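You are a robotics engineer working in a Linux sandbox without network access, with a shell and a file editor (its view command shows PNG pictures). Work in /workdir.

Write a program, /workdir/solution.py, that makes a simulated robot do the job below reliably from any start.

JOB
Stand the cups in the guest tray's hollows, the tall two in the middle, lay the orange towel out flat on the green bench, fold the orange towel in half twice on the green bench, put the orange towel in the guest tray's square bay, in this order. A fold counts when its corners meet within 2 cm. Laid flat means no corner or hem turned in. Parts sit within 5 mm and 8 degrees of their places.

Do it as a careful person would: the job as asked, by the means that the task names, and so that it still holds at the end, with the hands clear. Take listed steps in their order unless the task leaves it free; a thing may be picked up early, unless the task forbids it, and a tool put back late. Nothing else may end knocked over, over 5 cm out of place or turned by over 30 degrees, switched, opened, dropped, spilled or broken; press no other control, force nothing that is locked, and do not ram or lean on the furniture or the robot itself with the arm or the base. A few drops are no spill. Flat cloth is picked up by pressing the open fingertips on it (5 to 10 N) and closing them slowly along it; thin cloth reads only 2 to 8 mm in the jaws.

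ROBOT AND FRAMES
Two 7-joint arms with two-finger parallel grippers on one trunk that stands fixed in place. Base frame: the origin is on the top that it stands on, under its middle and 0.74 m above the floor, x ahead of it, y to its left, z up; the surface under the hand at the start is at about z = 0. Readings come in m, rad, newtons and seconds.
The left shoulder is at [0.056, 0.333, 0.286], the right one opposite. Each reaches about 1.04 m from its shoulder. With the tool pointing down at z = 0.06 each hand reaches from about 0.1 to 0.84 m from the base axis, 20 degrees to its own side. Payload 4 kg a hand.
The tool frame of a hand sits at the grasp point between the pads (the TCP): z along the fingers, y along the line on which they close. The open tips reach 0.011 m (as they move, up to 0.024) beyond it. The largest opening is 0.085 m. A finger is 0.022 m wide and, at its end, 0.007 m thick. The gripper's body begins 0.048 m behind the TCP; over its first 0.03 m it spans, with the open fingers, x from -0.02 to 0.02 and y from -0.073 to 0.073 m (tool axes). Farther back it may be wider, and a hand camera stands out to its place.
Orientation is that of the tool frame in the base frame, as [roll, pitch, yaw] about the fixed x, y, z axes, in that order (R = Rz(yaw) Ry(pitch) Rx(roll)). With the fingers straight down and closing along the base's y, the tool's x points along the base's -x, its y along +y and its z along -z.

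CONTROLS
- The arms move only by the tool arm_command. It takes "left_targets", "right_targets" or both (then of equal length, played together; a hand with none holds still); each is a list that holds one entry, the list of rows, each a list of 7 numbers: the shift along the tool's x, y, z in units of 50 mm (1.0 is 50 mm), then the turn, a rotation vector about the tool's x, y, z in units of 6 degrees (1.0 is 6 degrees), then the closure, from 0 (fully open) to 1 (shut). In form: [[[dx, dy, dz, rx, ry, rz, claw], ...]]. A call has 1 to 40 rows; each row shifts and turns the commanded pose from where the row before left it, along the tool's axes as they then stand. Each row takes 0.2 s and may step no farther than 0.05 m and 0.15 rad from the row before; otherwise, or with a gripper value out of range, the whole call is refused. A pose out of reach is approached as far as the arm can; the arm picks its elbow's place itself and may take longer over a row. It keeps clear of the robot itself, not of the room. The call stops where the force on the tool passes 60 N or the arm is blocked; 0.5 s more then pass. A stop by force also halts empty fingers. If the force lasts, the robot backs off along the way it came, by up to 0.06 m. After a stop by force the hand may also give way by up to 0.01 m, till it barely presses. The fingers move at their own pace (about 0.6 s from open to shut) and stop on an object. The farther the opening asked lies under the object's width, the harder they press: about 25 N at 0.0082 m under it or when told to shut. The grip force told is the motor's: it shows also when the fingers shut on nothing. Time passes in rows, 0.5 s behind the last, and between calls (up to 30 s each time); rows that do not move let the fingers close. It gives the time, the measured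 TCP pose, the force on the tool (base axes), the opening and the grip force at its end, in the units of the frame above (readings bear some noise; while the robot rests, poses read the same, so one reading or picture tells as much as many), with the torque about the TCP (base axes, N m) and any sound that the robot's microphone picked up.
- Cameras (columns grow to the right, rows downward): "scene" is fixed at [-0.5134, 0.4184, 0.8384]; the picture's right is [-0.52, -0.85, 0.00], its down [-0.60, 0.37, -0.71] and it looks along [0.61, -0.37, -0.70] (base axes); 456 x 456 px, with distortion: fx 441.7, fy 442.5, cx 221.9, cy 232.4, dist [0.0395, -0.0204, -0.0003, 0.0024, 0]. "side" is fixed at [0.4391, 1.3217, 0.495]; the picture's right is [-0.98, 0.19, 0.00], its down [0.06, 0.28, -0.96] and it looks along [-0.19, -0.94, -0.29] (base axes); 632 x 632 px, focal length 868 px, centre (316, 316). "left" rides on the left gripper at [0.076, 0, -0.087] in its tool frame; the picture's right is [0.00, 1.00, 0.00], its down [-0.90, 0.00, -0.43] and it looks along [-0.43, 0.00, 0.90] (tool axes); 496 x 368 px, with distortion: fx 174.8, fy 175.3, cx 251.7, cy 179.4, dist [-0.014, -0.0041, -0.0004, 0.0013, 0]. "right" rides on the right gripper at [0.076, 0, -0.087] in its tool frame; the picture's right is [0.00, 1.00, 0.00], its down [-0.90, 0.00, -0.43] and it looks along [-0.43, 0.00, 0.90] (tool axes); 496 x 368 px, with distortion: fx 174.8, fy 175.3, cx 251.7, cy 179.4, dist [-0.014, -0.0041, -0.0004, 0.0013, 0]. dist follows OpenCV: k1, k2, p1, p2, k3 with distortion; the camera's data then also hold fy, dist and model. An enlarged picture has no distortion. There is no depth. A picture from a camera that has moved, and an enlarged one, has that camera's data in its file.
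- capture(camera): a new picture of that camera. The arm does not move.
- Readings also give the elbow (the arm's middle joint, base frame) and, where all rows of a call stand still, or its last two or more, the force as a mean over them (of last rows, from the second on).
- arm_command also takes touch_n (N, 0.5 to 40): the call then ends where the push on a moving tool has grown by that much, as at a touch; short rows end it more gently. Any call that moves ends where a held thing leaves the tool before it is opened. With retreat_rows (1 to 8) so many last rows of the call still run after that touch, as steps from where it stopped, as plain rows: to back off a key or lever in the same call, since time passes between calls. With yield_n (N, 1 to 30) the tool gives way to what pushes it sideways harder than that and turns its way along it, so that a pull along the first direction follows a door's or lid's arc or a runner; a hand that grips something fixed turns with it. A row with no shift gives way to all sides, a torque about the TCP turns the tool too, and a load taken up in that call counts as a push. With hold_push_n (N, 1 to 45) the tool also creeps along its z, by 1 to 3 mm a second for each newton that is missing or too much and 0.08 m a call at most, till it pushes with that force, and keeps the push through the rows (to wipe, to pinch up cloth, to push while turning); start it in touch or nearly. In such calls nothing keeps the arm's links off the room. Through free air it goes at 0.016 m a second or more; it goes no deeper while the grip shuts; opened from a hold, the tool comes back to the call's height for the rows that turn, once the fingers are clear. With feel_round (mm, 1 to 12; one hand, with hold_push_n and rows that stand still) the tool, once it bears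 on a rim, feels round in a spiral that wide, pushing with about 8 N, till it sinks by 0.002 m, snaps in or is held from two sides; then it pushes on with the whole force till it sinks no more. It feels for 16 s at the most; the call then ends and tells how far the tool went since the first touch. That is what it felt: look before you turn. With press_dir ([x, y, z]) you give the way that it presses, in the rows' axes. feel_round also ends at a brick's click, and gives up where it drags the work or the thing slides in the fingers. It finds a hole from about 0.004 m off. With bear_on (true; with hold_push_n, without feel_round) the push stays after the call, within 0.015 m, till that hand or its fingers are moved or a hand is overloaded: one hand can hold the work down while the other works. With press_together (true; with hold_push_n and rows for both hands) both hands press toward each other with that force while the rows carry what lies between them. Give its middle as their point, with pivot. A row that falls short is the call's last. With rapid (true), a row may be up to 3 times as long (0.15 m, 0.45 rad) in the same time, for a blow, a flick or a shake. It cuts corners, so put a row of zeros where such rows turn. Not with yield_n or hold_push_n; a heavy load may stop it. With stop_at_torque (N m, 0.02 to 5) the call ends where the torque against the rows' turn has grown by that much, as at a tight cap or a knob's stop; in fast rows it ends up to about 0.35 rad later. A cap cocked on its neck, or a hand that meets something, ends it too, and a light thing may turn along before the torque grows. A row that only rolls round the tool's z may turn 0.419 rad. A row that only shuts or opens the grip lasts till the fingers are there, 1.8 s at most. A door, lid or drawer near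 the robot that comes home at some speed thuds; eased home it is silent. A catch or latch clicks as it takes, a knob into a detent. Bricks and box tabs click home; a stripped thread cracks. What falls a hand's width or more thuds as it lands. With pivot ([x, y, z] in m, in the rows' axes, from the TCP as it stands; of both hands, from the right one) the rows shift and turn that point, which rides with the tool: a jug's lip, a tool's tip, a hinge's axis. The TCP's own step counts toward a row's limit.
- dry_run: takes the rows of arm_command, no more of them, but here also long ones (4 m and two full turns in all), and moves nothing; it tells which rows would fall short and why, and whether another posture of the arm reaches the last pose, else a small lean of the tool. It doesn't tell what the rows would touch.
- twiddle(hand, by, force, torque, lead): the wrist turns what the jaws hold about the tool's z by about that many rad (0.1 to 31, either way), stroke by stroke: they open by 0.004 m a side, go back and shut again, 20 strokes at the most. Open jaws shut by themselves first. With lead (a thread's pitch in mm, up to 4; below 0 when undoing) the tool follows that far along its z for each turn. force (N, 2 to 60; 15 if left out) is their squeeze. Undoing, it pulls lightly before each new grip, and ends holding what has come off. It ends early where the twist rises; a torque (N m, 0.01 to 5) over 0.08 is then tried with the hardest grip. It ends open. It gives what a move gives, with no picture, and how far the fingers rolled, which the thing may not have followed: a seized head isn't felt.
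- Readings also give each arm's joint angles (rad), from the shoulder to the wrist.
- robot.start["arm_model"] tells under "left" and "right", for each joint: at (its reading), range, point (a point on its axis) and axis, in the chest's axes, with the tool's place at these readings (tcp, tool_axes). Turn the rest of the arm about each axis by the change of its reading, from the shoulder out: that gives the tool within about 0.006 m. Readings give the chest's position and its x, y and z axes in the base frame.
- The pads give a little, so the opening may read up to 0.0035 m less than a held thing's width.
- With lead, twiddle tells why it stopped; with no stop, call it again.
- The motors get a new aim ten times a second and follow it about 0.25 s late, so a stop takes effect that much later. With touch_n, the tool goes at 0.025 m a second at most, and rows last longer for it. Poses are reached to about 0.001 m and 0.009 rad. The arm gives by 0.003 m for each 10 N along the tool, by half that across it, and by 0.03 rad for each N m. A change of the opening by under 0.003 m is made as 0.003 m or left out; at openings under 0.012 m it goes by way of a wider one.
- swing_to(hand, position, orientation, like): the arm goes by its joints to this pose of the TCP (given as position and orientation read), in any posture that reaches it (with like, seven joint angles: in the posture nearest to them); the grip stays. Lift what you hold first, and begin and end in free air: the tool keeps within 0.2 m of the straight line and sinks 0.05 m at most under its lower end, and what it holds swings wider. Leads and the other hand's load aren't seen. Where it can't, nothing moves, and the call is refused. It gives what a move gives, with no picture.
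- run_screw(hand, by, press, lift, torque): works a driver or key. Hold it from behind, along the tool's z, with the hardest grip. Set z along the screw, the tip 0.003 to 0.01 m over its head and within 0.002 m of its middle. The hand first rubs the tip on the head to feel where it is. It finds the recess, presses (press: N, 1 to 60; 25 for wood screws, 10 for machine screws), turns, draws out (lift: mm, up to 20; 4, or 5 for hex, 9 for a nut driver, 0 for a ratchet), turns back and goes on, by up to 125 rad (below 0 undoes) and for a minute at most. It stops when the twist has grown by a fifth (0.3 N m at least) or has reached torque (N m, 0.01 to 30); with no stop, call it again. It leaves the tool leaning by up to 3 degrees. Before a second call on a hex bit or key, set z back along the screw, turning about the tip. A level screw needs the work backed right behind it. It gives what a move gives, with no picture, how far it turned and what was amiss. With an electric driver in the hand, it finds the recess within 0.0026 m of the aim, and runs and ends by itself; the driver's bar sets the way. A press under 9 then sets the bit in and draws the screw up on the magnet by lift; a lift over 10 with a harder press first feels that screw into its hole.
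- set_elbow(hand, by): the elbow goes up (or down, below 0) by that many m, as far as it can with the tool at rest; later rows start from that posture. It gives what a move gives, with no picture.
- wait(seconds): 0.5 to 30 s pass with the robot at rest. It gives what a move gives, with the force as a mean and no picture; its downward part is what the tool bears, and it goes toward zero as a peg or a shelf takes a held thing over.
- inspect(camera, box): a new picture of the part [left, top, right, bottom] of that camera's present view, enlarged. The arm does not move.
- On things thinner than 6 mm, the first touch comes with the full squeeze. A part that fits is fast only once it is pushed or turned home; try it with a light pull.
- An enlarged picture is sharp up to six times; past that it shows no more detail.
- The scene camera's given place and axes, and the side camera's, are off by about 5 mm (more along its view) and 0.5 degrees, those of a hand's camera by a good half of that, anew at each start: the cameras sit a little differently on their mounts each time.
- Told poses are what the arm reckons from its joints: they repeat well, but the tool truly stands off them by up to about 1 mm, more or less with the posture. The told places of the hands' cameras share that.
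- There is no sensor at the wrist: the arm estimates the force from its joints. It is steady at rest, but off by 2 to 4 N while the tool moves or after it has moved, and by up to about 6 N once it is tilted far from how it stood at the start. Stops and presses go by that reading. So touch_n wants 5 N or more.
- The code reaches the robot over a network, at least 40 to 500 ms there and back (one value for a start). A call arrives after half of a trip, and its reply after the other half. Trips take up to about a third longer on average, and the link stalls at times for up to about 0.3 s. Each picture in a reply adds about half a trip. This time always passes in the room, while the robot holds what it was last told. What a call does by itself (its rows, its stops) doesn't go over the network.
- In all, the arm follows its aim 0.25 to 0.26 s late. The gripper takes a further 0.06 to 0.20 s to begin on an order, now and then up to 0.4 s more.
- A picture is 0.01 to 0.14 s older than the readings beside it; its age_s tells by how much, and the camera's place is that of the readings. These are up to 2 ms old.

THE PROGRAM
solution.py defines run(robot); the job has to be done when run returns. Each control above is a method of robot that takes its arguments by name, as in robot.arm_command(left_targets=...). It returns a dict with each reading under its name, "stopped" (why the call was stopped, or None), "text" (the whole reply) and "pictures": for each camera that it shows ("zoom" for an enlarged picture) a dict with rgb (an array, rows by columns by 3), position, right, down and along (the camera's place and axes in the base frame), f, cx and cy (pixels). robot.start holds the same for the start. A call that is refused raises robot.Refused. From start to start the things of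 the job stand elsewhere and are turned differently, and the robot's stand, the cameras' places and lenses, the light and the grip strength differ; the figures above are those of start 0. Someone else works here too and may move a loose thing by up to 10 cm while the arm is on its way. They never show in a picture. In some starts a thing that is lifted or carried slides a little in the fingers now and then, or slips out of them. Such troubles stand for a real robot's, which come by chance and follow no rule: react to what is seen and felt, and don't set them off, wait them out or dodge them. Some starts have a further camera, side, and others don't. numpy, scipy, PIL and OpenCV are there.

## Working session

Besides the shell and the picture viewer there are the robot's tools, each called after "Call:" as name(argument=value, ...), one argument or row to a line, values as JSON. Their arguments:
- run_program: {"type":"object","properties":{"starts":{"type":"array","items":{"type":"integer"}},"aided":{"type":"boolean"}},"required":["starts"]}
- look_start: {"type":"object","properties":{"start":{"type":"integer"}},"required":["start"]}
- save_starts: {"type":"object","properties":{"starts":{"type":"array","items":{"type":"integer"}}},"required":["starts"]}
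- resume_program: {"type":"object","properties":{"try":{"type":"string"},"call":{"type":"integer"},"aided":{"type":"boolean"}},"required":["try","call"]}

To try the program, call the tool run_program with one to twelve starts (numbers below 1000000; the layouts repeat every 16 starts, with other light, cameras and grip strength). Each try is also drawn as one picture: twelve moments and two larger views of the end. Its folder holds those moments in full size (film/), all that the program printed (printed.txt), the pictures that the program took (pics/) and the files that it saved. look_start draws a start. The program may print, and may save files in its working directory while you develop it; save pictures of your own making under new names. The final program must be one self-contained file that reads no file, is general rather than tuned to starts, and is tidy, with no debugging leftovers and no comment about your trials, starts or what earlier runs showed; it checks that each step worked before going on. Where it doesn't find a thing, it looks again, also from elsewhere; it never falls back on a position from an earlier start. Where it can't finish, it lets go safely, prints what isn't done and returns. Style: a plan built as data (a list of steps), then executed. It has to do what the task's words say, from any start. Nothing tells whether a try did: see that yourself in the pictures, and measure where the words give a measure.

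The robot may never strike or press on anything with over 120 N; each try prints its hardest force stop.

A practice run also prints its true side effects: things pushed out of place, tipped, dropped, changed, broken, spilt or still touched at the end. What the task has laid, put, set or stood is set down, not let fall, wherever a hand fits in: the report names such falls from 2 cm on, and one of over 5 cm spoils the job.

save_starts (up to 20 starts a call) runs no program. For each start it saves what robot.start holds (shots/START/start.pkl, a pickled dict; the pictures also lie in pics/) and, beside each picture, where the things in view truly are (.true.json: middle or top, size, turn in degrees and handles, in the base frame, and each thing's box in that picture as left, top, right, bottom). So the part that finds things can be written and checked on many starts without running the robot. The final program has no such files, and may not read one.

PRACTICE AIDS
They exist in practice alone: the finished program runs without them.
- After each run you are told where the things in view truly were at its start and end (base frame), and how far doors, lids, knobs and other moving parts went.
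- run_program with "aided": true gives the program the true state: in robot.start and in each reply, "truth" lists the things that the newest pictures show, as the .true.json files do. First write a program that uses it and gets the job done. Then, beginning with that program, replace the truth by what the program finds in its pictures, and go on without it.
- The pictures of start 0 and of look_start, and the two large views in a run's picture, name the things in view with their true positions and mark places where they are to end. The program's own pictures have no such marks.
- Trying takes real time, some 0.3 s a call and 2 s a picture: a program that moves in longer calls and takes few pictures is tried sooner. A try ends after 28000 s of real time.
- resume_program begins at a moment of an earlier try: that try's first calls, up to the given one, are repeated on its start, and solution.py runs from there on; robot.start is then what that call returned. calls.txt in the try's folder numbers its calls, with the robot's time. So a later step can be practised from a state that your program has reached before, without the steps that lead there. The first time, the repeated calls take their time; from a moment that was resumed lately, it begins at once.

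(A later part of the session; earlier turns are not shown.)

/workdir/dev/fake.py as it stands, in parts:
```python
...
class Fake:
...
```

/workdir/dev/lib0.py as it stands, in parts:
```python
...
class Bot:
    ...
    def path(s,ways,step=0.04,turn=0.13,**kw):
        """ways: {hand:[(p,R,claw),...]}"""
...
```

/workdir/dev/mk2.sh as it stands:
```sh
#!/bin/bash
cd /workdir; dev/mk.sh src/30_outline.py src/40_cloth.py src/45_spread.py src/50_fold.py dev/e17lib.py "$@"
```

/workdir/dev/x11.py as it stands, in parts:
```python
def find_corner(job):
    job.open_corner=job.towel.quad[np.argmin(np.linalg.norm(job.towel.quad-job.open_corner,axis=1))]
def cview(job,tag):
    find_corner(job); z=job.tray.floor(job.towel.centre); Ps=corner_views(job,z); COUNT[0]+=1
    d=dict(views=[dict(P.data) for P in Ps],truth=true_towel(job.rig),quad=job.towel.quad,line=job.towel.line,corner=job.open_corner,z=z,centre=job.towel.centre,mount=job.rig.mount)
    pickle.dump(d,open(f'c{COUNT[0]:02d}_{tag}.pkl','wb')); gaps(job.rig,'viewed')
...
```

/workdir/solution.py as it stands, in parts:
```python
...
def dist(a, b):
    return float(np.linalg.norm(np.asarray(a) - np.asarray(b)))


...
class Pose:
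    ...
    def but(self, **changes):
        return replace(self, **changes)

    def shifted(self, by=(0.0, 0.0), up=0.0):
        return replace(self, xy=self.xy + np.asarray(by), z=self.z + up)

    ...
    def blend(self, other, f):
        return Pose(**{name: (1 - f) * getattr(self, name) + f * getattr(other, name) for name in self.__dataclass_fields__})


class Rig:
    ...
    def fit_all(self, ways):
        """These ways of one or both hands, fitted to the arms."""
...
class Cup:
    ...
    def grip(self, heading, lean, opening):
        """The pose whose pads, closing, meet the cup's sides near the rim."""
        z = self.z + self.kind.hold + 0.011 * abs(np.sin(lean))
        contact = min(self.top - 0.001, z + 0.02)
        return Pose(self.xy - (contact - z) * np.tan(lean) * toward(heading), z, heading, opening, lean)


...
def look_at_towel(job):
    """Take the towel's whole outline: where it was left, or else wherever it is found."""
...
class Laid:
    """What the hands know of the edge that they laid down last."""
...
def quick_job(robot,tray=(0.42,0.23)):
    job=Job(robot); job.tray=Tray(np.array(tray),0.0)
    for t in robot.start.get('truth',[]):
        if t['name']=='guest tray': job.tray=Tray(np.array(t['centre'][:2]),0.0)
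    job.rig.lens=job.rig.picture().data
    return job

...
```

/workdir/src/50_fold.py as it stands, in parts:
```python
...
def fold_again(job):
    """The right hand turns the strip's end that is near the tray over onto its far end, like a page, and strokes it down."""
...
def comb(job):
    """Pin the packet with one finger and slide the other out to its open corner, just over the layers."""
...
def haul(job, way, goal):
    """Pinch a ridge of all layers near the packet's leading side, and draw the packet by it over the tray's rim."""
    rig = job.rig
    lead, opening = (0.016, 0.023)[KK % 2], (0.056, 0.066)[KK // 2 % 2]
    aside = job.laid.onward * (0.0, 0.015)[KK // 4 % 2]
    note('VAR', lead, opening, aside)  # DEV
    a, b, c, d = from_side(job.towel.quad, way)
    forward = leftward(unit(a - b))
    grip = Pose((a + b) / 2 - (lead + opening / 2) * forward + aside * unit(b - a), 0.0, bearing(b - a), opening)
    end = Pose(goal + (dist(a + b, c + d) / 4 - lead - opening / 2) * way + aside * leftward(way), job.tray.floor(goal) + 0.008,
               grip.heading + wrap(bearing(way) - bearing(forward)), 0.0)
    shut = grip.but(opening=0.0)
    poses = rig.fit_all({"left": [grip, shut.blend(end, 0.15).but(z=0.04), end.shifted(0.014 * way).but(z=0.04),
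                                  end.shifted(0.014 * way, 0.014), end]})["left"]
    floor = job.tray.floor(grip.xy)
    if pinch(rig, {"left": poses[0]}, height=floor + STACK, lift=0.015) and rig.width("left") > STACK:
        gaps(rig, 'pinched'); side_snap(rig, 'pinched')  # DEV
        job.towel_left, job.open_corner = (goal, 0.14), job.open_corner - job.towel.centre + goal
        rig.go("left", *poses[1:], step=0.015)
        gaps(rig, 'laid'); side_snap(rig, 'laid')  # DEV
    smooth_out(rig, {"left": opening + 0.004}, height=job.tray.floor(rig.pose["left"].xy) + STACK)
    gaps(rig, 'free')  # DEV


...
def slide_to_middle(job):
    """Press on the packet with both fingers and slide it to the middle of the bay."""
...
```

```bash
cd /workdir && python3 - <<'EOF'
p='src/50_fold.py'; s=open(p).read()
s=s.replace('''    shut = grip.but(opening=0.0)
    poses = rig.fit_all({"left": [grip, shut.blend(end, 0.15).but(z=0.04), end.shifted(0.014 * way).but(z=0.04),
                                  end.shifted(0.014 * way, 0.014), end]})["left"]
''','''    in_line = end.shifted(-min(0.21, 0.7 * dist(grip.xy, end.xy)) * way).but(z=0.04)
    poses = rig.fit_all({"left": [grip, in_line, end.shifted(0.014 * way).but(z=0.04), end.shifted(0.014 * way, 0.014), end]})["left"]
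''')
open(p,'w').write(s)
EOF
cat > dev/fk8.py <<'EOF'
import sys,os,glob; sys.path[:0]=['/workdir','/workdir/dev']; os.chdir('/workdir/tmp')
import solution as S,fake,numpy as np
S.snap=lambda *a,**k:None
for k,on in ((10,-1),(0,1),(9,-1),(9,1),(6,1),(11,-1),(1,1),(3,-1)):
    open('log.txt','w').close(); S.KK=k
    V=lambda t:sorted(glob.glob(f'/workdir/runs/041_start{k}/v*_{t}.pkl'))
    tray={9:(0.37,0.38),6:(0.37,0.23),11:(0.42,0.28)}.get(k,(0.42,0.23))
    job=S.quick_job(fake.Fake(k,V('fold1')[:1]+V('fold2')[:1]*6+V('bay')[:1]*7),tray); job.folds=1; job.towel_left=job.work,0.18; job.laid=S.Laid(job.work,on,False)
    S.look_at_towel(job); S.fold_again(job); S.look_at_towel(job); S.cview(job,'fold2'); S.comb(job); S.look_at_towel(job); S.find_corner(job)
    S.haul(job,S.LEFT,job.towel.centre+0.07*S.LEFT); S.haul(job,S.LEFT,job.tray.bay); S.look_at_towel(job); S.slide_to_middle(job); S.cview(job,'bay'); S.haul(job,-S.LEFT,job.work)
    print(k,''.join(l[:50]+'\n' if len(l)>50 else l for l in open('log.txt') if not l.startswith(('TOWEL','GAPS')))[-2000:] if k==9 and on<0 else [l for l in open('log.txt') if 'TROUB' in l])
EOF
dev/v.sh dev/x11.py "full(robot)"; python3 dev/fk8.py 2>&1 | tail -60
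```

```text
10 []
0 []
9 ,0.231] F[0.0,0.0,0.0] 
  t 44.3 arm | l [0.38,0.48,0.231] F[0.0,0.0,0.0] 
  t 48.6 arm | l [0.4244,-0.0687,0.341] F[0.0,0.0,
SIZE [139, 138, 134, 138] [5, 1, 3, 3]
  t 53.5 arm | l [0.4427,-0.1293,0.081] F[0.0,0.0,
  t 54.8 arm | l [0.4754,-0.231,0.081] F[0.0,0.0,0
  t 56.3 arm | l [0.5072,-0.2177,0.081] F[0.0,0.0,
  t 57.8 arm | l [0.5296,-0.1915,0.081] F[0.0,0.0,
  t 60.9 arm | l [0.4179,-0.0953,0.1332] F[0.0,0.0
  t 62.4 arm | l [0.4179,-0.0953,0.0256] F[0.0,0.0
  t 66.3 arm | l [0.4409,-0.1268,0.112] F[0.0,0.0,
  t 74.2 arm | l [0.4308,-0.0856,0.341] F[0.0,0.0,
SIZE [139, 138, 134, 138] [5, 1, 3, 3]
VAR 0.023 0.056 -0.0
  t 76.9 arm | l [0.4156,-0.0689,0.1301] F[0.0,0.0
  t 78.4 arm | l [0.4156,-0.0689,0.0208] F[0.0,0.0
  t 81.5 arm | l [0.4156,-0.0689,0.0365] F[0.0,0.0
HELD [0.004]
  t 84.4 arm | l [0.4108,0.0017,0.0318] F[0.0,0.0,
  t 87.3 arm | l [0.4108,0.0017,0.1015] F[0.0,0.0,
VAR 0.023 0.056 -0.0
  t 93.2 arm | l [0.4156,-0.0689,0.1301] F[0.0,0.0
  t 94.7 arm | l [0.4156,-0.0689,0.0208] F[0.0,0.0
  t 97.8 arm | l [0.4156,-0.0689,0.0365] F[0.0,0.0
HELD [0.004]
  t 105.5 arm | l [0.402,0.3973,0.0378] F[0.0,0.0,
  t 108.4 arm | l [0.402,0.3973,0.1075] F[0.0,0.0,
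  t 113.3 arm | l [0.422,0.38,0.341] F[0.0,0.0,0.0
SIZE [138, 143, 140, 136] [4, 5, 4, 1]
BAY [-5, 6] [-3, 2] -4
  t 116.2 arm | l [0.3973,0.3856,0.1267] F[0.0,0.0
  t 117.7 arm | l [0.3973,0.3856,0.0244] F[0.0,0.0
  t 119.2 arm | l [0.402,0.38,0.0274] F[0.0,0.0,0.
  t 120.3 arm | l [0.402,0.38,0.1267] F[0.0,0.0,0.
  t 123.2 arm | l [0.4359,0.3409,0.081] F[0.0,0.0,
  t 124.5 arm | l [0.4774,0.2424,0.081] F[0.0,0.0,
  t 125.8 arm | l [0.5083,0.2581,0.081] F[0.0,0.0,
  t 127.1 arm | l [0.5279,0.2866,0.081] F[0.0,0.0,
VAR 0.023 0.056 -0.0
  t 129.0 arm | l [0.395,0.3671,0.1301] F[0.0,0.0,
  t 130.5 arm | l [0.395,0.3671,0.0268] F[0.0,0.0,
  t 133.6 arm | l [0.395,0.3671,0.0425] F[0.0,0.0,
HELD [0.004]
  t 140.3 arm | l [0.41,-0.0185,0.0318] F[0.0,0.0,
  t 143.2 arm | l [0.41,-0.0185,0.1015] F[0.0,0.0,

9 []
6 []
11 []
1 []
3 []
```

Call:
run_program(
  starts=[49,50,51,52,53,54,55,56,57,61,62,63],
  aided=true,
)

```text
start 49: the program ran to its end; ended at 520 s after 196 calls; force stops 0; side effects: none; picture: runs/053_start49/film.png
truly, at the start (base frame, m): low tasting cup middle [0.133, 0.248, 0.014], turned -149.0 degrees; tall aroma cup middle [0.181, -0.034, 0.025], turned 55.0 degrees; tall aroma cup middle [0.242, 0.065, 0.025], turned -85.0 degrees; low tasting cup middle [0.092, 0.129, 0.014], turned 173.0 degrees; orange towel middle [0.336, -0.192, 0.019], its own corners [[0.345, -0.106, 0.002], [0.309, -0.172, 0.001], [0.254, -0.239, 0.002], [0.456, -0.179, 0.016]], 23% lying open; green bench top [0.345, -0.195, 0.0], turned -90.0 degrees; guest tray's square bay top [0.452, 0.23, 0.006], turned -90.0 degrees; guest tray middle [0.42, 0.23, 0.009], turned -90.0 degrees; red tape gun middle [0.254, 0.552, 0.029], turned 5.0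 degrees
truly, at the end (base frame, m): low tasting cup middle [0.326, 0.317, 0.024], turned -150.0 degrees; tall aroma cup middle [0.326, 0.203, 0.035], turned 55.0 degrees; tall aroma cup middle [0.326, 0.256, 0.035], turned -86.0 degrees; low tasting cup middle [0.326, 0.142, 0.024], turned 173.0 degrees; orange towel middle [0.444, 0.238, 0.013], its own corners [[0.367, 0.233, 0.017], [0.387, 0.123, 0.018], [0.396, 0.118, 0.021], [0.392, 0.317, 0.026]], 37% lying open; green bench top [0.345, -0.195, 0.0], turned -90.0 degrees; guest tray's square bay top [0.452, 0.23, 0.006], turned -90.0 degrees; red tape gun middle [0.254, 0.552, 0.029], turned 5.0 degrees; guest tray middle [0.42, 0.23, 0.009], turned -90.0 degrees; folded teal t-shirt middle [0.33, -0.61, 0.031], turned -89.0 degrees; folded teal t-shirt middle [0.34, -0.606, 0.01], turned -91.0 degrees; teal t-shirt middle [0.629, -0.624, 0.032], its own corners (two of the hem, then the upper outer ends) [[0.611, -0.685, 0.007], [0.605, -0.625, 0.006], [0.609, -0.542, 0.006], [0.662, -0.693, 0.006]], the middle of its top edge [0.649, -0.57, 0.011], 22% lying open; bamboo basket middle [0.62, -0.63, 0.03], turned -90.0 degrees; brown carton right top flap middle [0.332, 0.77, 0.004], turned to -0.0 degrees (shut 90.0, open 0.0); brown carton right wall middle [0.245, 0.77, 0.004], turned to 2.0 degrees (shut 90.0, open 0.0); brown carton back top flap middle [0.336, 0.8, 0.011], turned to 0.0 degrees (shut 90.0, open 0.0)
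truly, parts that move: brown carton right top flap turns from 90 (shut) to 0 (open) degrees: -0 at the start, -0 to -0 on the way, -0 at the end; brown carton back top flap turns from 90 (shut) to 0 (open) degrees: 0 at the start, 0 to 0 on the way, 0 at the end; brown carton right wall turns from 90 (shut) to 0 (open) degrees: 2 at the start, 2 to 2 on the way, 2 at the end; brown carton back wall turns from 90 (shut) to 0 (open) degrees: 178 at the start, 178 to 178 on the way, 178 at the end; brown carton right bottom flap turns from 90 (shut) to 0 (open) degrees: -0 at the start, -0 to -0 on the way, -0 at the end

start 50: the program ran to its end; ended at 434 s after 169 calls; force stops 0; side effects: none; picture: runs/053_start50/film.png
truly, at the start (base frame, m): low tasting cup middle [0.198, 0.125, 0.014], turned -149.0 degrees; tall aroma cup middle [0.091, 0.174, 0.025], turned 32.0 degrees; tall aroma cup middle [0.287, 0.072, 0.025], turned 93.0 degrees; low tasting cup middle [0.204, 0.282, 0.014], turned 76.0 degrees; orange towel middle [0.385, -0.156, 0.018], its own corners [[0.338, -0.055, 0.001], [0.353, -0.145, 0.001], [0.357, -0.294, 0.002], [0.469, -0.095, 0.021]], 23% lying open; green bench top [0.345, -0.195, 0.0], turned -90.0 degrees; guest tray's square bay top [0.452, 0.23, 0.006], turned -90.0 degrees; guest tray middle [0.42, 0.23, 0.009], turned -90.0 degrees; red tape gun middle [0.254, 0.552, 0.029], turned 5.0 degrees
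truly, at the end (base frame, m): low tasting cup middle [0.326, 0.142, 0.024], turned -150.0 degrees; tall aroma cup middle [0.327, 0.203, 0.036], turned 32.0 degrees; tall aroma cup middle [0.326, 0.256, 0.035], turned 92.0 degrees; low tasting cup middle [0.327, 0.317, 0.024], turned 77.0 degrees; orange towel middle [0.453, 0.233, 0.011], its own corners [[0.515, 0.176, 0.018], [0.519, 0.162, 0.007], [0.519, 0.163, 0.009], [0.519, 0.186, 0.011]], 26% lying open; green bench top [0.345, -0.195, 0.0], turned -90.0 degrees; guest tray's square bay top [0.452, 0.23, 0.006], turned -90.0 degrees; guest tray middle [0.42, 0.23, 0.009], turned -90.0 degrees; folded teal t-shirt middle [0.33, -0.61, 0.031], turned -89.0 degrees; folded teal t-shirt middle [0.34, -0.606, 0.01], turned -91.0 degrees; teal t-shirt middle [0.629, -0.624, 0.032], its own corners (two of the hem, then the upper outer ends) [[0.611, -0.685, 0.007], [0.605, -0.625, 0.006], [0.609, -0.542, 0.006], [0.662, -0.693, 0.006]], the middle of its top edge [0.649, -0.57, 0.011], 22% lying open; bamboo basket middle [0.62, -0.63, 0.03], turned -90.0 degrees
truly, parts that move: brown carton right top flap turns from 90 (shut) to 0 (open) degrees: -0 at the start, -0 to -0 on the way, -0 at the end; brown carton back top flap turns from 90 (shut) to 0 (open) degrees: 0 at the start, 0 to 0 on the way, 0 at the end; brown carton right wall turns from 90 (shut) to 0 (open) degrees: 2 at the start, 2 to 2 on the way, 2 at the end; brown carton back wall turns from 90 (shut) to 0 (open) degrees: 178 at the start, 178 to 178 on the way, 178 at the end; brown carton right bottom flap turns from 90 (shut) to 0 (open) degrees: -0 at the start, -0 to -0 on the way, -0 at the end; brown carton back bottom flap turns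 from 90 (shut) to 0 (open) degrees: 0 at the start, 0 to 0 on the way, 0 at the end

start 51: the program ran to its end; ended at 435 s after 171 calls; force stops 0; side effects: none; picture: runs/053_start51/film.png
truly, at the start (base frame, m): low tasting cup middle [0.157, 0.306, 0.014], turned 104.0 degrees; tall aroma cup middle [0.23, 0.165, 0.025], turned 24.0 degrees; tall aroma cup middle [0.235, 0.059, 0.025], turned -28.0 degrees; low tasting cup middle [0.072, 0.091, 0.014], turned -93.0 degrees; orange towel middle [0.428, -0.257, 0.017], its own corners [[0.43, -0.169, 0.003], [0.401, -0.239, 0.001], [0.343, -0.33, 0.004], [0.536, -0.221, 0.013]], 25% lying open; green bench top [0.345, -0.195, 0.0], turned -90.0 degrees; guest tray's square bay top [0.452, 0.23, 0.006], turned -90.0 degrees; guest tray middle [0.42, 0.23, 0.009], turned -90.0 degrees; red tape gun middle [0.254, 0.552, 0.029], turned 5.0 degrees
truly, at the end (base frame, m): low tasting cup middle [0.327, 0.318, 0.024], turned 104.0 degrees; tall aroma cup middle [0.326, 0.258, 0.035], turned 23.0 degrees; tall aroma cup middle [0.327, 0.202, 0.035], turned -28.0 degrees; low tasting cup middle [0.327, 0.142, 0.024], turned -96.0 degrees; orange towel middle [0.453, 0.227, 0.011], its own corners [[0.516, 0.163, 0.016], [0.519, 0.166, 0.007], [0.519, 0.165, 0.008], [0.517, 0.16, 0.01]], 26% lying open; green bench top [0.345, -0.195, 0.0], turned -90.0 degrees; guest tray's square bay top [0.452, 0.23, 0.006], turned -90.0 degrees; guest tray middle [0.42, 0.23, 0.009], turned -90.0 degrees; folded teal t-shirt middle [0.33, -0.61, 0.031], turned -89.0 degrees; folded teal t-shirt middle [0.34, -0.606, 0.01], turned -91.0 degrees; teal t-shirt middle [0.629, -0.624, 0.032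], its own corners (two of the hem, then the upper outer ends) [[0.611, -0.685, 0.007], [0.605, -0.625, 0.006], [0.609, -0.542, 0.006], [0.662, -0.693, 0.006]], the middle of its top edge [0.649, -0.57, 0.011], 22% lying open; bamboo basket middle [0.62, -0.63, 0.03], turned -90.0 degrees
truly, parts that move: brown carton right wall turns from 90 (shut) to 0 (open) degrees: 2 at the start, 2 to 2 on the way, 2 at the end; brown carton right top flap turns from 90 (shut) to 0 (open) degrees: -0 at the start, -0 to -0 on the way, -0 at the end; brown carton back top flap turns from 90 (shut) to 0 (open) degrees: 0 at the start, 0 to 0 on the way, 0 at the end; brown carton back wall turns from 90 (shut) to 0 (open) degrees: 178 at the start, 178 to 178 on the way, 178 at the end; brown carton right bottom flap turns from 90 (shut) to 0 (open) degrees: -0 at the start, -0 to -0 on the way, -0 at the end; brown carton back bottom flap turns from 90 (shut) to 0 (open) degrees: 0 at the start, 0 to 0 on the way, 0 at the end

start 52: the program ran to its end; ended at 487 s after 184 calls; force stops 0; side effects: none; picture: runs/053_start52/film.png
truly, at the start (base frame, m): low tasting cup middle [0.155, 0.342, 0.014], turned 88.0 degrees; tall aroma cup middle [0.181, 0.006, 0.025], turned 109.0 degrees; tall aroma cup middle [0.198, 0.269, 0.025], turned -162.0 degrees; low tasting cup middle [0.084, 0.056, 0.014], turned 172.0 degrees; orange towel middle [0.407, -0.25, 0.018], its own corners [[0.402, -0.143, 0.001], [0.374, -0.229, 0.001], [0.336, -0.345, 0.019], [0.503, -0.209, 0.019]], 24% lying open; green bench top [0.345, -0.195, 0.0], turned -90.0 degrees; guest tray's square bay top [0.452, 0.23, 0.006], turned -90.0 degrees; guest tray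 middle [0.42, 0.23, 0.009], turned -90.0 degrees; red tape gun middle [0.254, 0.552, 0.029], turned 5.0 degrees
truly, at the end (base frame, m): low tasting cup middle [0.327, 0.318, 0.024], turned 99.0 degrees; tall aroma cup middle [0.326, 0.203, 0.035], turned 109.0 degrees; tall aroma cup middle [0.326, 0.256, 0.035], turned -165.0 degrees; low tasting cup middle [0.327, 0.142, 0.024], turned 172.0 degrees; orange towel middle [0.456, 0.23, 0.011], its own corners [[0.517, 0.218, 0.014], [0.521, 0.134, 0.007], [0.52, 0.135, 0.009], [0.52, 0.202, 0.014]], 33% lying open; green bench top [0.345, -0.195, 0.0], turned -90.0 degrees; guest tray's square bay top [0.452, 0.23, 0.006], turned -90.0 degrees; guest tray middle [0.42, 0.23, 0.009], turned -90.0 degrees; folded teal t-shirt middle [0.33, -0.61, 0.031], turned -89.0 degrees; folded teal t-shirt middle [0.34, -0.606, 0.01], turned -91.0 degrees; teal t-shirt middle [0.629, -0.624, 0.032], its own corners (two of the hem, then the upper outer ends) [[0.611, -0.685, 0.007], [0.605, -0.625, 0.006], [0.609, -0.542, 0.006], [0.662, -0.693, 0.006]], the middle of its top edge [0.649, -0.57, 0.011], 22% lying open; bamboo basket middle [0.62, -0.63, 0.03], turned -90.0 degrees
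truly, parts that move: brown carton right bottom flap turns from 90 (shut) to 0 (open) degrees: -0 at the start, -0 to -0 on the way, -0 at the end; brown carton right wall turns from 90 (shut) to 0 (open) degrees: 2 at the start, 2 to 2 on the way, 2 at the end; brown carton right top flap turns from 90 (shut) to 0 (open) degrees: -0 at the start, -0 to -0 on the way, -0 at the end; brown carton back bottom flap turns from 90 (shut) to 0 (open) degrees: 0 at the start, 0 to 0 on the way, 0 at the end; brown carton back top flap turns from 90 (shut) to 0 (open) degrees: 0 at the start, 0 to 0 on the way, 0 at the end; brown carton back wall turns from 90 (shut) to 0 (open) degrees: 178 at the start, 178 to 178 on the way, 178 at the end
stand the cups in the tray: the cup is no longer at its place

start 53: the program ran to its end; ended at 482 s after 162 calls; force stops 0; side effects: none; picture: runs/053_start53/film.png
truly, at the start (base frame, m): low tasting cup middle [0.167, 0.231, 0.014], turned -67.0 degrees; tall aroma cup middle [0.241, 0.295, 0.025], turned -156.0 degrees; tall aroma cup middle [0.087, 0.063, 0.025], turned 104.0 degrees; low tasting cup middle [0.18, 0.015, 0.014], turned -177.0 degrees; orange towel middle [0.436, -0.2, 0.017], its own corners [[0.408, -0.12, 0.002], [0.405, -0.193, 0.001], [0.377, -0.263, 0.002], [0.547, -0.146, 0.017]], 24% lying open; green bench top [0.345, -0.195, 0.0], turned -90.0 degrees; guest tray's square bay top [0.452, 0.23, 0.006], turned -90.0 degrees; guest tray middle [0.42, 0.23, 0.009], turned -90.0 degrees; red tape gun middle [0.254, 0.552, 0.029], turned 5.0 degrees; leaflet middle [0.604, 0.775, 0.133], turned -90.0 degrees
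truly, at the end (base frame, m): low tasting cup middle [0.325, 0.317, 0.024], turned -76.0 degrees; tall aroma cup middle [0.327, 0.258, 0.035], turned -156.0 degrees; tall aroma cup middle [0.325, 0.204, 0.035], turned 104.0 degrees; low tasting cup middle [0.325, 0.141, 0.024], turned -177.0 degrees; orange towel middle [0.443, -0.126, 0.011], its own corners [[0.442, -0.142, 0.003], [0.285, -0.139, 0.001], [0.449, -0.198, 0.001], [0.55, -0.009, 0.017]], 47% lying open; green bench top [0.345, -0.195, 0.0], turned -90.0 degrees; guest tray's square bay top [0.452, 0.23, 0.006], turned -90.0 degrees; folded teal t-shirt middle [0.33, -0.61, 0.031], turned -89.0 degrees; folded teal t-shirt middle [0.34, -0.606, 0.01], turned -91.0 degrees; teal t-shirt middle [0.629, -0.624, 0.032], its own corners (two of the hem, then the upper outer ends) [[0.611, -0.685, 0.007], [0.605, -0.625, 0.006], [0.609, -0.542, 0.006], [0.662, -0.693, 0.006]], the middle of its top edge [0.649, -0.57, 0.011], 22% lying open; bamboo basket middle [0.62, -0.63, 0.03], turned -90.0 degrees
truly, parts that move: brown carton back top flap turns from 90 (shut) to 0 (open) degrees: 0 at the start, 0 to 0 on the way, 0 at the end; brown carton back wall turns from 90 (shut) to 0 (open) degrees: 178 at the start, 178 to 178 on the way, 178 at the end
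lay the towel flat: an arm did not get to its pose

start 54: the program ran to its end; ended at 244 s after 98 calls; force stops 0; side effects: none; picture: runs/053_start54/film.png
truly, at the start (base frame, m): low tasting cup middle [0.107, -0.014, 0.014], turned 161.0 degrees; tall aroma cup middle [0.185, 0.227, 0.025], turned 178.0 degrees; tall aroma cup middle [0.198, 0.13, 0.025], turned 159.0 degrees; low tasting cup middle [0.073, 0.232, 0.014], turned -43.0 degrees; orange towel middle [0.369, -0.172, 0.018], its own corners [[0.338, -0.09, 0.007], [0.342, -0.167, 0.001], [0.315, -0.268, 0.002], [0.453, -0.103, 0.011]], 24% lying open; green bench top [0.295, -0.195, 0.0], turned -90.0 degrees; guest tray's square bay top [0.402, 0.23, 0.006], turned -90.0 degrees; guest tray middle [0.37, 0.23, 0.009], turned -90.0 degrees
truly, at the end (base frame, m): low tasting cup middle [0.277, 0.317, 0.024], turned 111.0 degrees; tall aroma cup middle [0.277, 0.258, 0.035], turned 168.0 degrees; tall aroma cup middle [0.276, 0.203, 0.035], turned 159.0 degrees; low tasting cup middle [0.073, 0.232, 0.014], turned -43.0 degrees; orange towel middle [0.369, -0.172, 0.018], its own corners [[0.338, -0.09, 0.007], [0.342, -0.167, 0.001], [0.315, -0.268, 0.002], [0.453, -0.103, 0.011]], 24% lying open; green bench top [0.295, -0.195, 0.0], turned -90.0 degrees; guest tray's square bay top [0.402, 0.23, 0.006], turned -90.0 degrees; folded teal t-shirt middle [0.28, -0.61, 0.031], turned -89.0 degrees; folded teal t-shirt middle [0.29, -0.606, 0.01], turned -91.0 degrees; teal t-shirt middle [0.579, -0.624, 0.032], its own corners (two of the hem, then the upper outer ends) [[0.561, -0.685, 0.007], [0.556, -0.625, 0.006], [0.559, -0.542, 0.006], [0.612, -0.693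, 0.006]], the middle of its top edge [0.599, -0.57, 0.011], 22% lying open; bamboo basket middle [0.57, -0.63, 0.03], turned -90.0 degrees; guest tray middle [0.37, 0.23, 0.009], turned -90.0 degrees
stand the cups in the tray: the hand has no room to take a cup
stand the cups in the tray: the hand has no room to take a cup
stand the cups in the tray: the hand has no room to take a cup
stand the cups in the tray: the hand has no room to take a cup
stand the cups in the tray: the hand has no room to take a cup
stand the cups in the tray: the hand has no room to take a cup
stand the cups in the tray: the hand has no room to take a cup
stand the cups in the tray: the hand has no room to take a cup
stand the cups in the tray: the hand has no room to take a cup

start 55: the program ran to its end; ended at 567 s after 213 calls; force stops 0; side effects: none; picture: runs/053_start55/film.png
truly, at the start (base frame, m): low tasting cup middle [0.118, 0.148, 0.014], turned 64.0 degrees; tall aroma cup middle [0.139, 0.065, 0.025], turned -74.0 degrees; tall aroma cup middle [0.193, 0.358, 0.025], turned 88.0 degrees; low tasting cup middle [0.233, 0.195, 0.014], turned 130.0 degrees; orange towel middle [0.408, -0.29, 0.015], its own corners [[0.433, -0.204, 0.003], [0.386, -0.268, 0.001], [0.307, -0.343, 0.002], [0.514, -0.266, 0.001]], 25% lying open; green bench top [0.345, -0.195, 0.0], turned -90.0 degrees; guest tray's square bay top [0.452, 0.23, 0.006], turned -90.0 degrees; guest tray middle [0.42, 0.23, 0.009], turned -90.0 degrees; red tape gun middle [0.253, 0.552, 0.029], turned 5.0 degrees; leaflet middle [0.603, 0.775, 0.133], turned -90.0 degrees
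truly, at the end (base frame, m): low tasting cup middle [0.326, 0.142, 0.024], turned 69.0 degrees; tall aroma cup middle [0.326, 0.202, 0.035], turned -74.0 degrees; tall aroma cup middle [0.325, 0.256, 0.035], turned 88.0 degrees; low tasting cup middle [0.325, 0.318, 0.024], turned 123.0 degrees; orange towel middle [0.46, 0.239, 0.014], its own corners [[0.52, 0.222, 0.014], [0.517, 0.255, 0.015], [0.509, 0.121, 0.007], [0.518, 0.133, 0.009]], 34% lying open; green bench top [0.345, -0.195, 0.0], turned -90.0 degrees; guest tray's square bay top [0.452, 0.23, 0.006], turned -90.0 degrees; guest tray middle [0.42, 0.23, 0.009], turned -90.0 degrees; folded teal t-shirt middle [0.33, -0.61, 0.031], turned -89.0 degrees; folded teal t-shirt middle [0.34, -0.606, 0.01], turned -91.0 degrees; red tape gun middle [0.253, 0.552, 0.029], turned 5.0 degrees; teal t-shirt middle [0.629, -0.624, 0.032], its own corners (two of the hem, then the upper outer ends) [[0.611, -0.685, 0.007], [0.606, -0.625, 0.006], [0.609, -0.542, 0.006], [0.662, -0.693, 0.006]], the middle of its top edge [0.649, -0.57, 0.011], 22% lying open; bamboo basket middle [0.62, -0.63, 0.03], turned -90.0 degrees; leaflet middle [0.603, 0.775, 0.133], turned -90.0 degrees

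start 56: the program ran to its end; ended at 491 s after 188 calls; force stops 0; side effects: none; picture: runs/053_start56/film.png
truly, at the start (base frame, m): low tasting cup middle [0.143, 0.088, 0.014], turned -16.0 degrees; tall aroma cup middle [0.12, 0.219, 0.025], turned -80.0 degrees; tall aroma cup middle [0.179, -0.005, 0.025], turned 155.0 degrees; low tasting cup middle [0.16, 0.307, 0.014], turned 129.0 degrees; orange towel middle [0.356, -0.185, 0.018], its own corners [[0.305, -0.062, 0.001], [0.328, -0.159, 0.001], [0.296, -0.224, 0.001], [0.478, -0.172, 0.006]], 25% lying open; green bench top [0.345, -0.195, 0.0], turned -90.0 degrees; guest tray's square bay top [0.452, 0.23, 0.006], turned -90.0 degrees; guest tray middle [0.42, 0.23, 0.009], turned -90.0 degrees; leaflet middle [0.603, 0.775, 0.133], turned -90.0 degrees; red tape gun middle [0.253, 0.552, 0.029], turned 5.0 degrees
truly, at the end (base frame, m): low tasting cup middle [0.326, 0.142, 0.024], turned -17.0 degrees; tall aroma cup middle [0.326, 0.257, 0.035], turned -79.0 degrees; tall aroma cup middle [0.326, 0.202, 0.035], turned 155.0 degrees; low tasting cup middle [0.326, 0.318, 0.024], turned 129.0 degrees; orange towel middle [0.456, 0.241, 0.015], its own corners [[0.52, 0.257, 0.013], [0.513, 0.137, 0.008], [0.524, 0.169, 0.007], [0.495, 0.233, 0.022]], 32% lying open; green bench top [0.345, -0.195, 0.0], turned -90.0 degrees; guest tray's square bay top [0.452, 0.23, 0.006], turned -90.0 degrees; guest tray middle [0.42, 0.23, 0.009], turned -90.0 degrees; folded teal t-shirt middle [0.33, -0.61, 0.031], turned -89.0 degrees; folded teal t-shirt middle [0.34, -0.606, 0.01], turned -91.0 degrees; teal t-shirt middle [0.629, -0.624, 0.032], its own corners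 (two of the hem, then the upper outer ends) [[0.611, -0.685, 0.007], [0.606, -0.625, 0.006], [0.609, -0.542, 0.006], [0.662, -0.693, 0.006]], the middle of its top edge [0.649, -0.57, 0.011], 22% lying open; bamboo basket middle [0.62, -0.63, 0.03], turned -90.0 degrees
truly, parts that move: brown carton back top flap turns from 90 (shut) to 0 (open) degrees: 0 at the start, 0 to 0 on the way, 0 at the end; brown carton back wall turns from 90 (shut) to 0 (open) degrees: 178 at the start, 178 to 178 on the way, 178 at the end; brown carton back bottom flap turns from 90 (shut) to 0 (open) degrees: 0 at the start, 0 to 0 on the way, 0 at the end

start 57: the program ran to its end; ended at 520 s after 177 calls; force stops 0; side effects: none; picture: runs/053_start57/film.png
truly, at the start (base frame, m): low tasting cup middle [0.191, 0.261, 0.014], turned -74.0 degrees; tall aroma cup middle [-0.001, 0.462, 0.025], turned 96.0 degrees; tall aroma cup middle [0.106, 0.231, 0.025], turned -10.0 degrees; low tasting cup middle [0.167, 0.39, 0.014], turned 50.0 degrees; orange towel middle [0.414, -0.021, 0.017], its own corners [[0.418, 0.065, 0.002], [0.388, -0.004, 0.001], [0.333, -0.101, 0.004], [0.522, 0.005, 0.018]], 23% lying open; green bench top [0.295, -0.045, 0.0], turned -90.0 degrees; guest tray's square bay top [0.402, 0.38, 0.006], turned -90.0 degrees; guest tray middle [0.37, 0.38, 0.009], turned -90.0 degrees; red tape gun middle [0.203, 0.702, 0.029], turned 5.0 degrees
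truly, at the end (base frame, m): low tasting cup middle [0.277, 0.292, 0.024], turned -74.0 degrees; tall aroma cup middle [0.275, 0.408, 0.035], turned 37.0 degrees; tall aroma cup middle [0.277, 0.353, 0.035], turned 90.0 degrees; low tasting cup middle [0.276, 0.468, 0.024], turned 49.0 degrees; orange towel middle [0.405, 0.381, 0.012], its own corners [[0.466, 0.332, 0.018], [0.464, 0.311, 0.007], [0.472, 0.31, 0.008], [0.465, 0.317, 0.017]], 27% lying open; green bench top [0.295, -0.045, 0.0], turned -90.0 degrees; guest tray's square bay top [0.402, 0.38, 0.006], turned -90.0 degrees; guest tray middle [0.37, 0.38, 0.009], turned -90.0 degrees; folded teal t-shirt middle [0.28, -0.46, 0.031], turned -89.0 degrees; folded teal t-shirt middle [0.29, -0.456, 0.01], turned -91.0 degrees; teal t-shirt middle [0.579, -0.474, 0.032], its own corners (two of the hem, then the upper outer ends) [[0.561, -0.535, 0.007], [0.555, -0.475, 0.006], [0.559, -0.392, 0.006], [0.612, -0.543, 0.006]], the middle of its top edge [0.599, -0.42, 0.011], 22% lying open; bamboo basket middle [0.57, -0.48, 0.03], turned -90.0 degrees
stand the cups in the tray: an arm did not get to its pose

start 61: the program ran to its end; ended at 500 s after 158 calls; force stops 0; side effects: none; picture: runs/053_start61/film.png
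truly, at the start (base frame, m): low tasting cup middle [0.24, 0.276, 0.014], turned 13.0 degrees; tall aroma cup middle [0.108, 0.136, 0.025], turned 127.0 degrees; tall aroma cup middle [0.174, 0.03, 0.025], turned 34.0 degrees; low tasting cup middle [0.16, 0.224, 0.014], turned 24.0 degrees; orange towel middle [0.418, -0.179, 0.018], its own corners [[0.454, -0.099, 0.002], [0.402, -0.154, 0.001], [0.318, -0.194, 0.003], [0.532, -0.206, 0.01]], 22% lying open; green bench top [0.345, -0.195, 0.0], turned -90.0 degrees; guest tray's square bay top [0.452, 0.23, 0.006], turned -90.0 degrees; guest tray middle [0.42, 0.23, 0.009], turned -90.0 degrees; red tape gun middle [0.254, 0.552, 0.029], turned 5.0 degrees
truly, at the end (base frame, m): low tasting cup middle [0.326, 0.317, 0.024], turned 13.0 degrees; tall aroma cup middle [0.326, 0.203, 0.035], turned 127.0 degrees; tall aroma cup middle [0.325, 0.257, 0.036], turned 34.0 degrees; low tasting cup middle [0.326, 0.141, 0.024], turned 24.0 degrees; orange towel middle [0.45, -0.021, 0.008], its own corners [[0.594, 0.049, 0.001], [0.426, -0.007, 0.006], [0.263, -0.02, 0.001], [0.488, -0.023, 0.001]], 36% lying open; green bench top [0.345, -0.195, 0.0], turned -90.0 degrees; guest tray's square bay top [0.452, 0.23, 0.006], turned -90.0 degrees; folded teal t-shirt middle [0.33, -0.61, 0.031], turned -89.0 degrees; folded teal t-shirt middle [0.34, -0.606, 0.01], turned -91.0 degrees; teal t-shirt middle [0.629, -0.624, 0.032], its own corners (two of the hem, then the upper outer ends) [[0.611, -0.685, 0.007], [0.605, -0.625, 0.006], [0.609, -0.542, 0.006], [0.662, -0.693, 0.006]], the middle of its top edge [0.649, -0.57, 0.011], 22% lying open; bamboo basket middle [0.62, -0.63, 0.03], turned -90.0 degrees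; guest tray middle [0.42, 0.23, 0.009], turned -90.0 degrees

start 62: the program ran to its end; ended at 473 s after 181 calls; force stops 0; side effects: none; picture: runs/053_start62/film.png
truly, at the start (base frame, m): low tasting cup middle [0.164, 0.329, 0.014], turned 55.0 degrees; tall aroma cup middle [0.222, 0.184, 0.025], turned 141.0 degrees; tall aroma cup middle [0.168, 0.004, 0.025], turned -2.0 degrees; low tasting cup middle [0.08, 0.18, 0.014], turned -170.0 degrees; orange towel middle [0.441, -0.165, 0.018], its own corners [[0.443, -0.073, 0.003], [0.412, -0.139, 0.001], [0.368, -0.224, 0.004], [0.56, -0.156, 0.016]], 24% lying open; green bench top [0.345, -0.195, 0.0], turned -90.0 degrees; guest tray's square bay top [0.452, 0.23, 0.006], turned -90.0 degrees; guest tray middle [0.42, 0.23, 0.009], turned -90.0 degrees; red tape gun middle [0.253, 0.552, 0.029], turned 5.0 degrees
truly, at the end (base frame, m): low tasting cup middle [0.326, 0.318, 0.024], turned 55.0 degrees; tall aroma cup middle [0.326, 0.259, 0.035], turned 141.0 degrees; tall aroma cup middle [0.326, 0.203, 0.035], turned -2.0 degrees; low tasting cup middle [0.327, 0.14, 0.024], turned -171.0 degrees; orange towel middle [0.451, 0.235, 0.014], its own corners [[0.377, 0.175, 0.014], [0.388, 0.192, 0.008], [0.401, 0.165, 0.009], [0.379, 0.181, 0.019]], 24% lying open; green bench top [0.345, -0.195, 0.0], turned -90.0 degrees; guest tray's square bay top [0.452, 0.23, 0.006], turned -90.0 degrees; guest tray middle [0.42, 0.23, 0.009], turned -90.0 degrees; folded teal t-shirt middle [0.33, -0.61, 0.031], turned -89.0 degrees; folded teal t-shirt middle [0.34, -0.606, 0.01], turned -91.0 degrees; teal t-shirt middle [0.629, -0.624, 0.032], its own corners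 (two of the hem, then the upper outer ends) [[0.611, -0.685, 0.007], [0.606, -0.625, 0.006], [0.609, -0.542, 0.006], [0.662, -0.693, 0.006]], the middle of its top edge [0.649, -0.57, 0.011], 22% lying open; bamboo basket middle [0.62, -0.63, 0.03], turned -90.0 degrees
truly, parts that move: brown carton right bottom flap turns from 90 (shut) to 0 (open) degrees: -0 at the start, -0 to -0 on the way, -0 at the end; brown carton right top flap turns from 90 (shut) to 0 (open) degrees: -0 at the start, -0 to -0 on the way, -0 at the end; brown carton back top flap turns from 90 (shut) to 0 (open) degrees: 0 at the start, 0 to 0 on the way, 0 at the end; brown carton right wall turns from 90 (shut) to 0 (open) degrees: 2 at the start, 2 to 2 on the way, 2 at the end; brown carton back wall turns from 90 (shut) to 0 (open) degrees: 178 at the start, 178 to 178 on the way, 178 at the end

start 63: the program ran to its end; ended at 617 s after 227 calls; force stops 0; side effects: none; picture: runs/053_start63/film.png
truly, at the start (base frame, m): low tasting cup middle [0.245, 0.298, 0.014], turned 175.0 degrees; tall aroma cup middle [0.085, 0.063, 0.025], turned -29.0 degrees; tall aroma cup middle [0.151, 0.118, 0.025], turned -134.0 degrees; low tasting cup middle [0.176, 0.314, 0.014], turned 89.0 degrees; orange towel middle [0.384, -0.254, 0.018], its own corners [[0.402, -0.168, 0.003], [0.361, -0.23, 0.001], [0.295, -0.314, 0.004], [0.503, -0.265, 0.013]], 23% lying open; green bench top [0.345, -0.195, 0.0], turned -90.0 degrees; guest tray's square bay top [0.452, 0.23, 0.006], turned -90.0 degrees; guest tray middle [0.42, 0.23, 0.009], turned -90.0 degrees; red tape gun middle [0.253, 0.552, 0.029], turned 5.0 degrees
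truly, at the end (base frame, m): low tasting cup middle [0.325, 0.142, 0.024], turned 174.0 degrees; tall aroma cup middle [0.326, 0.203, 0.035], turned -29.0 degrees; tall aroma cup middle [0.326, 0.258, 0.035], turned -134.0 degrees; low tasting cup middle [0.325, 0.318, 0.024], turned 89.0 degrees; orange towel middle [0.452, 0.236, 0.013], its own corners [[0.512, 0.166, 0.013], [0.514, 0.179, 0.007], [0.521, 0.178, 0.009], [0.511, 0.169, 0.01]], 24% lying open; green bench top [0.345, -0.195, 0.0], turned -90.0 degrees; guest tray's square bay top [0.452, 0.23, 0.006], turned -90.0 degrees; guest tray middle [0.42, 0.23, 0.009], turned -90.0 degrees; folded teal t-shirt middle [0.33, -0.61, 0.031], turned -89.0 degrees; folded teal t-shirt middle [0.34, -0.606, 0.01], turned -91.0 degrees; teal t-shirt middle [0.629, -0.624, 0.032], its own corners (two of the hem, then the upper outer ends) [[0.611, -0.685, 0.007], [0.606, -0.625, 0.006], [0.609, -0.542, 0.006], [0.662, -0.693, 0.006]], the middle of its top edge [0.649, -0.57, 0.011], 22% lying open; bamboo basket middle [0.62, -0.63, 0.03], turned -90.0 degrees
truly, parts that move: brown carton back top flap turns from 90 (shut) to 0 (open) degrees: 0 at the start, 0 to 0 on the way, 0 at the end; brown carton back wall turns from 90 (shut) to 0 (open) degrees: 178 at the start, 178 to 178 on the way, 178 at the end
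```

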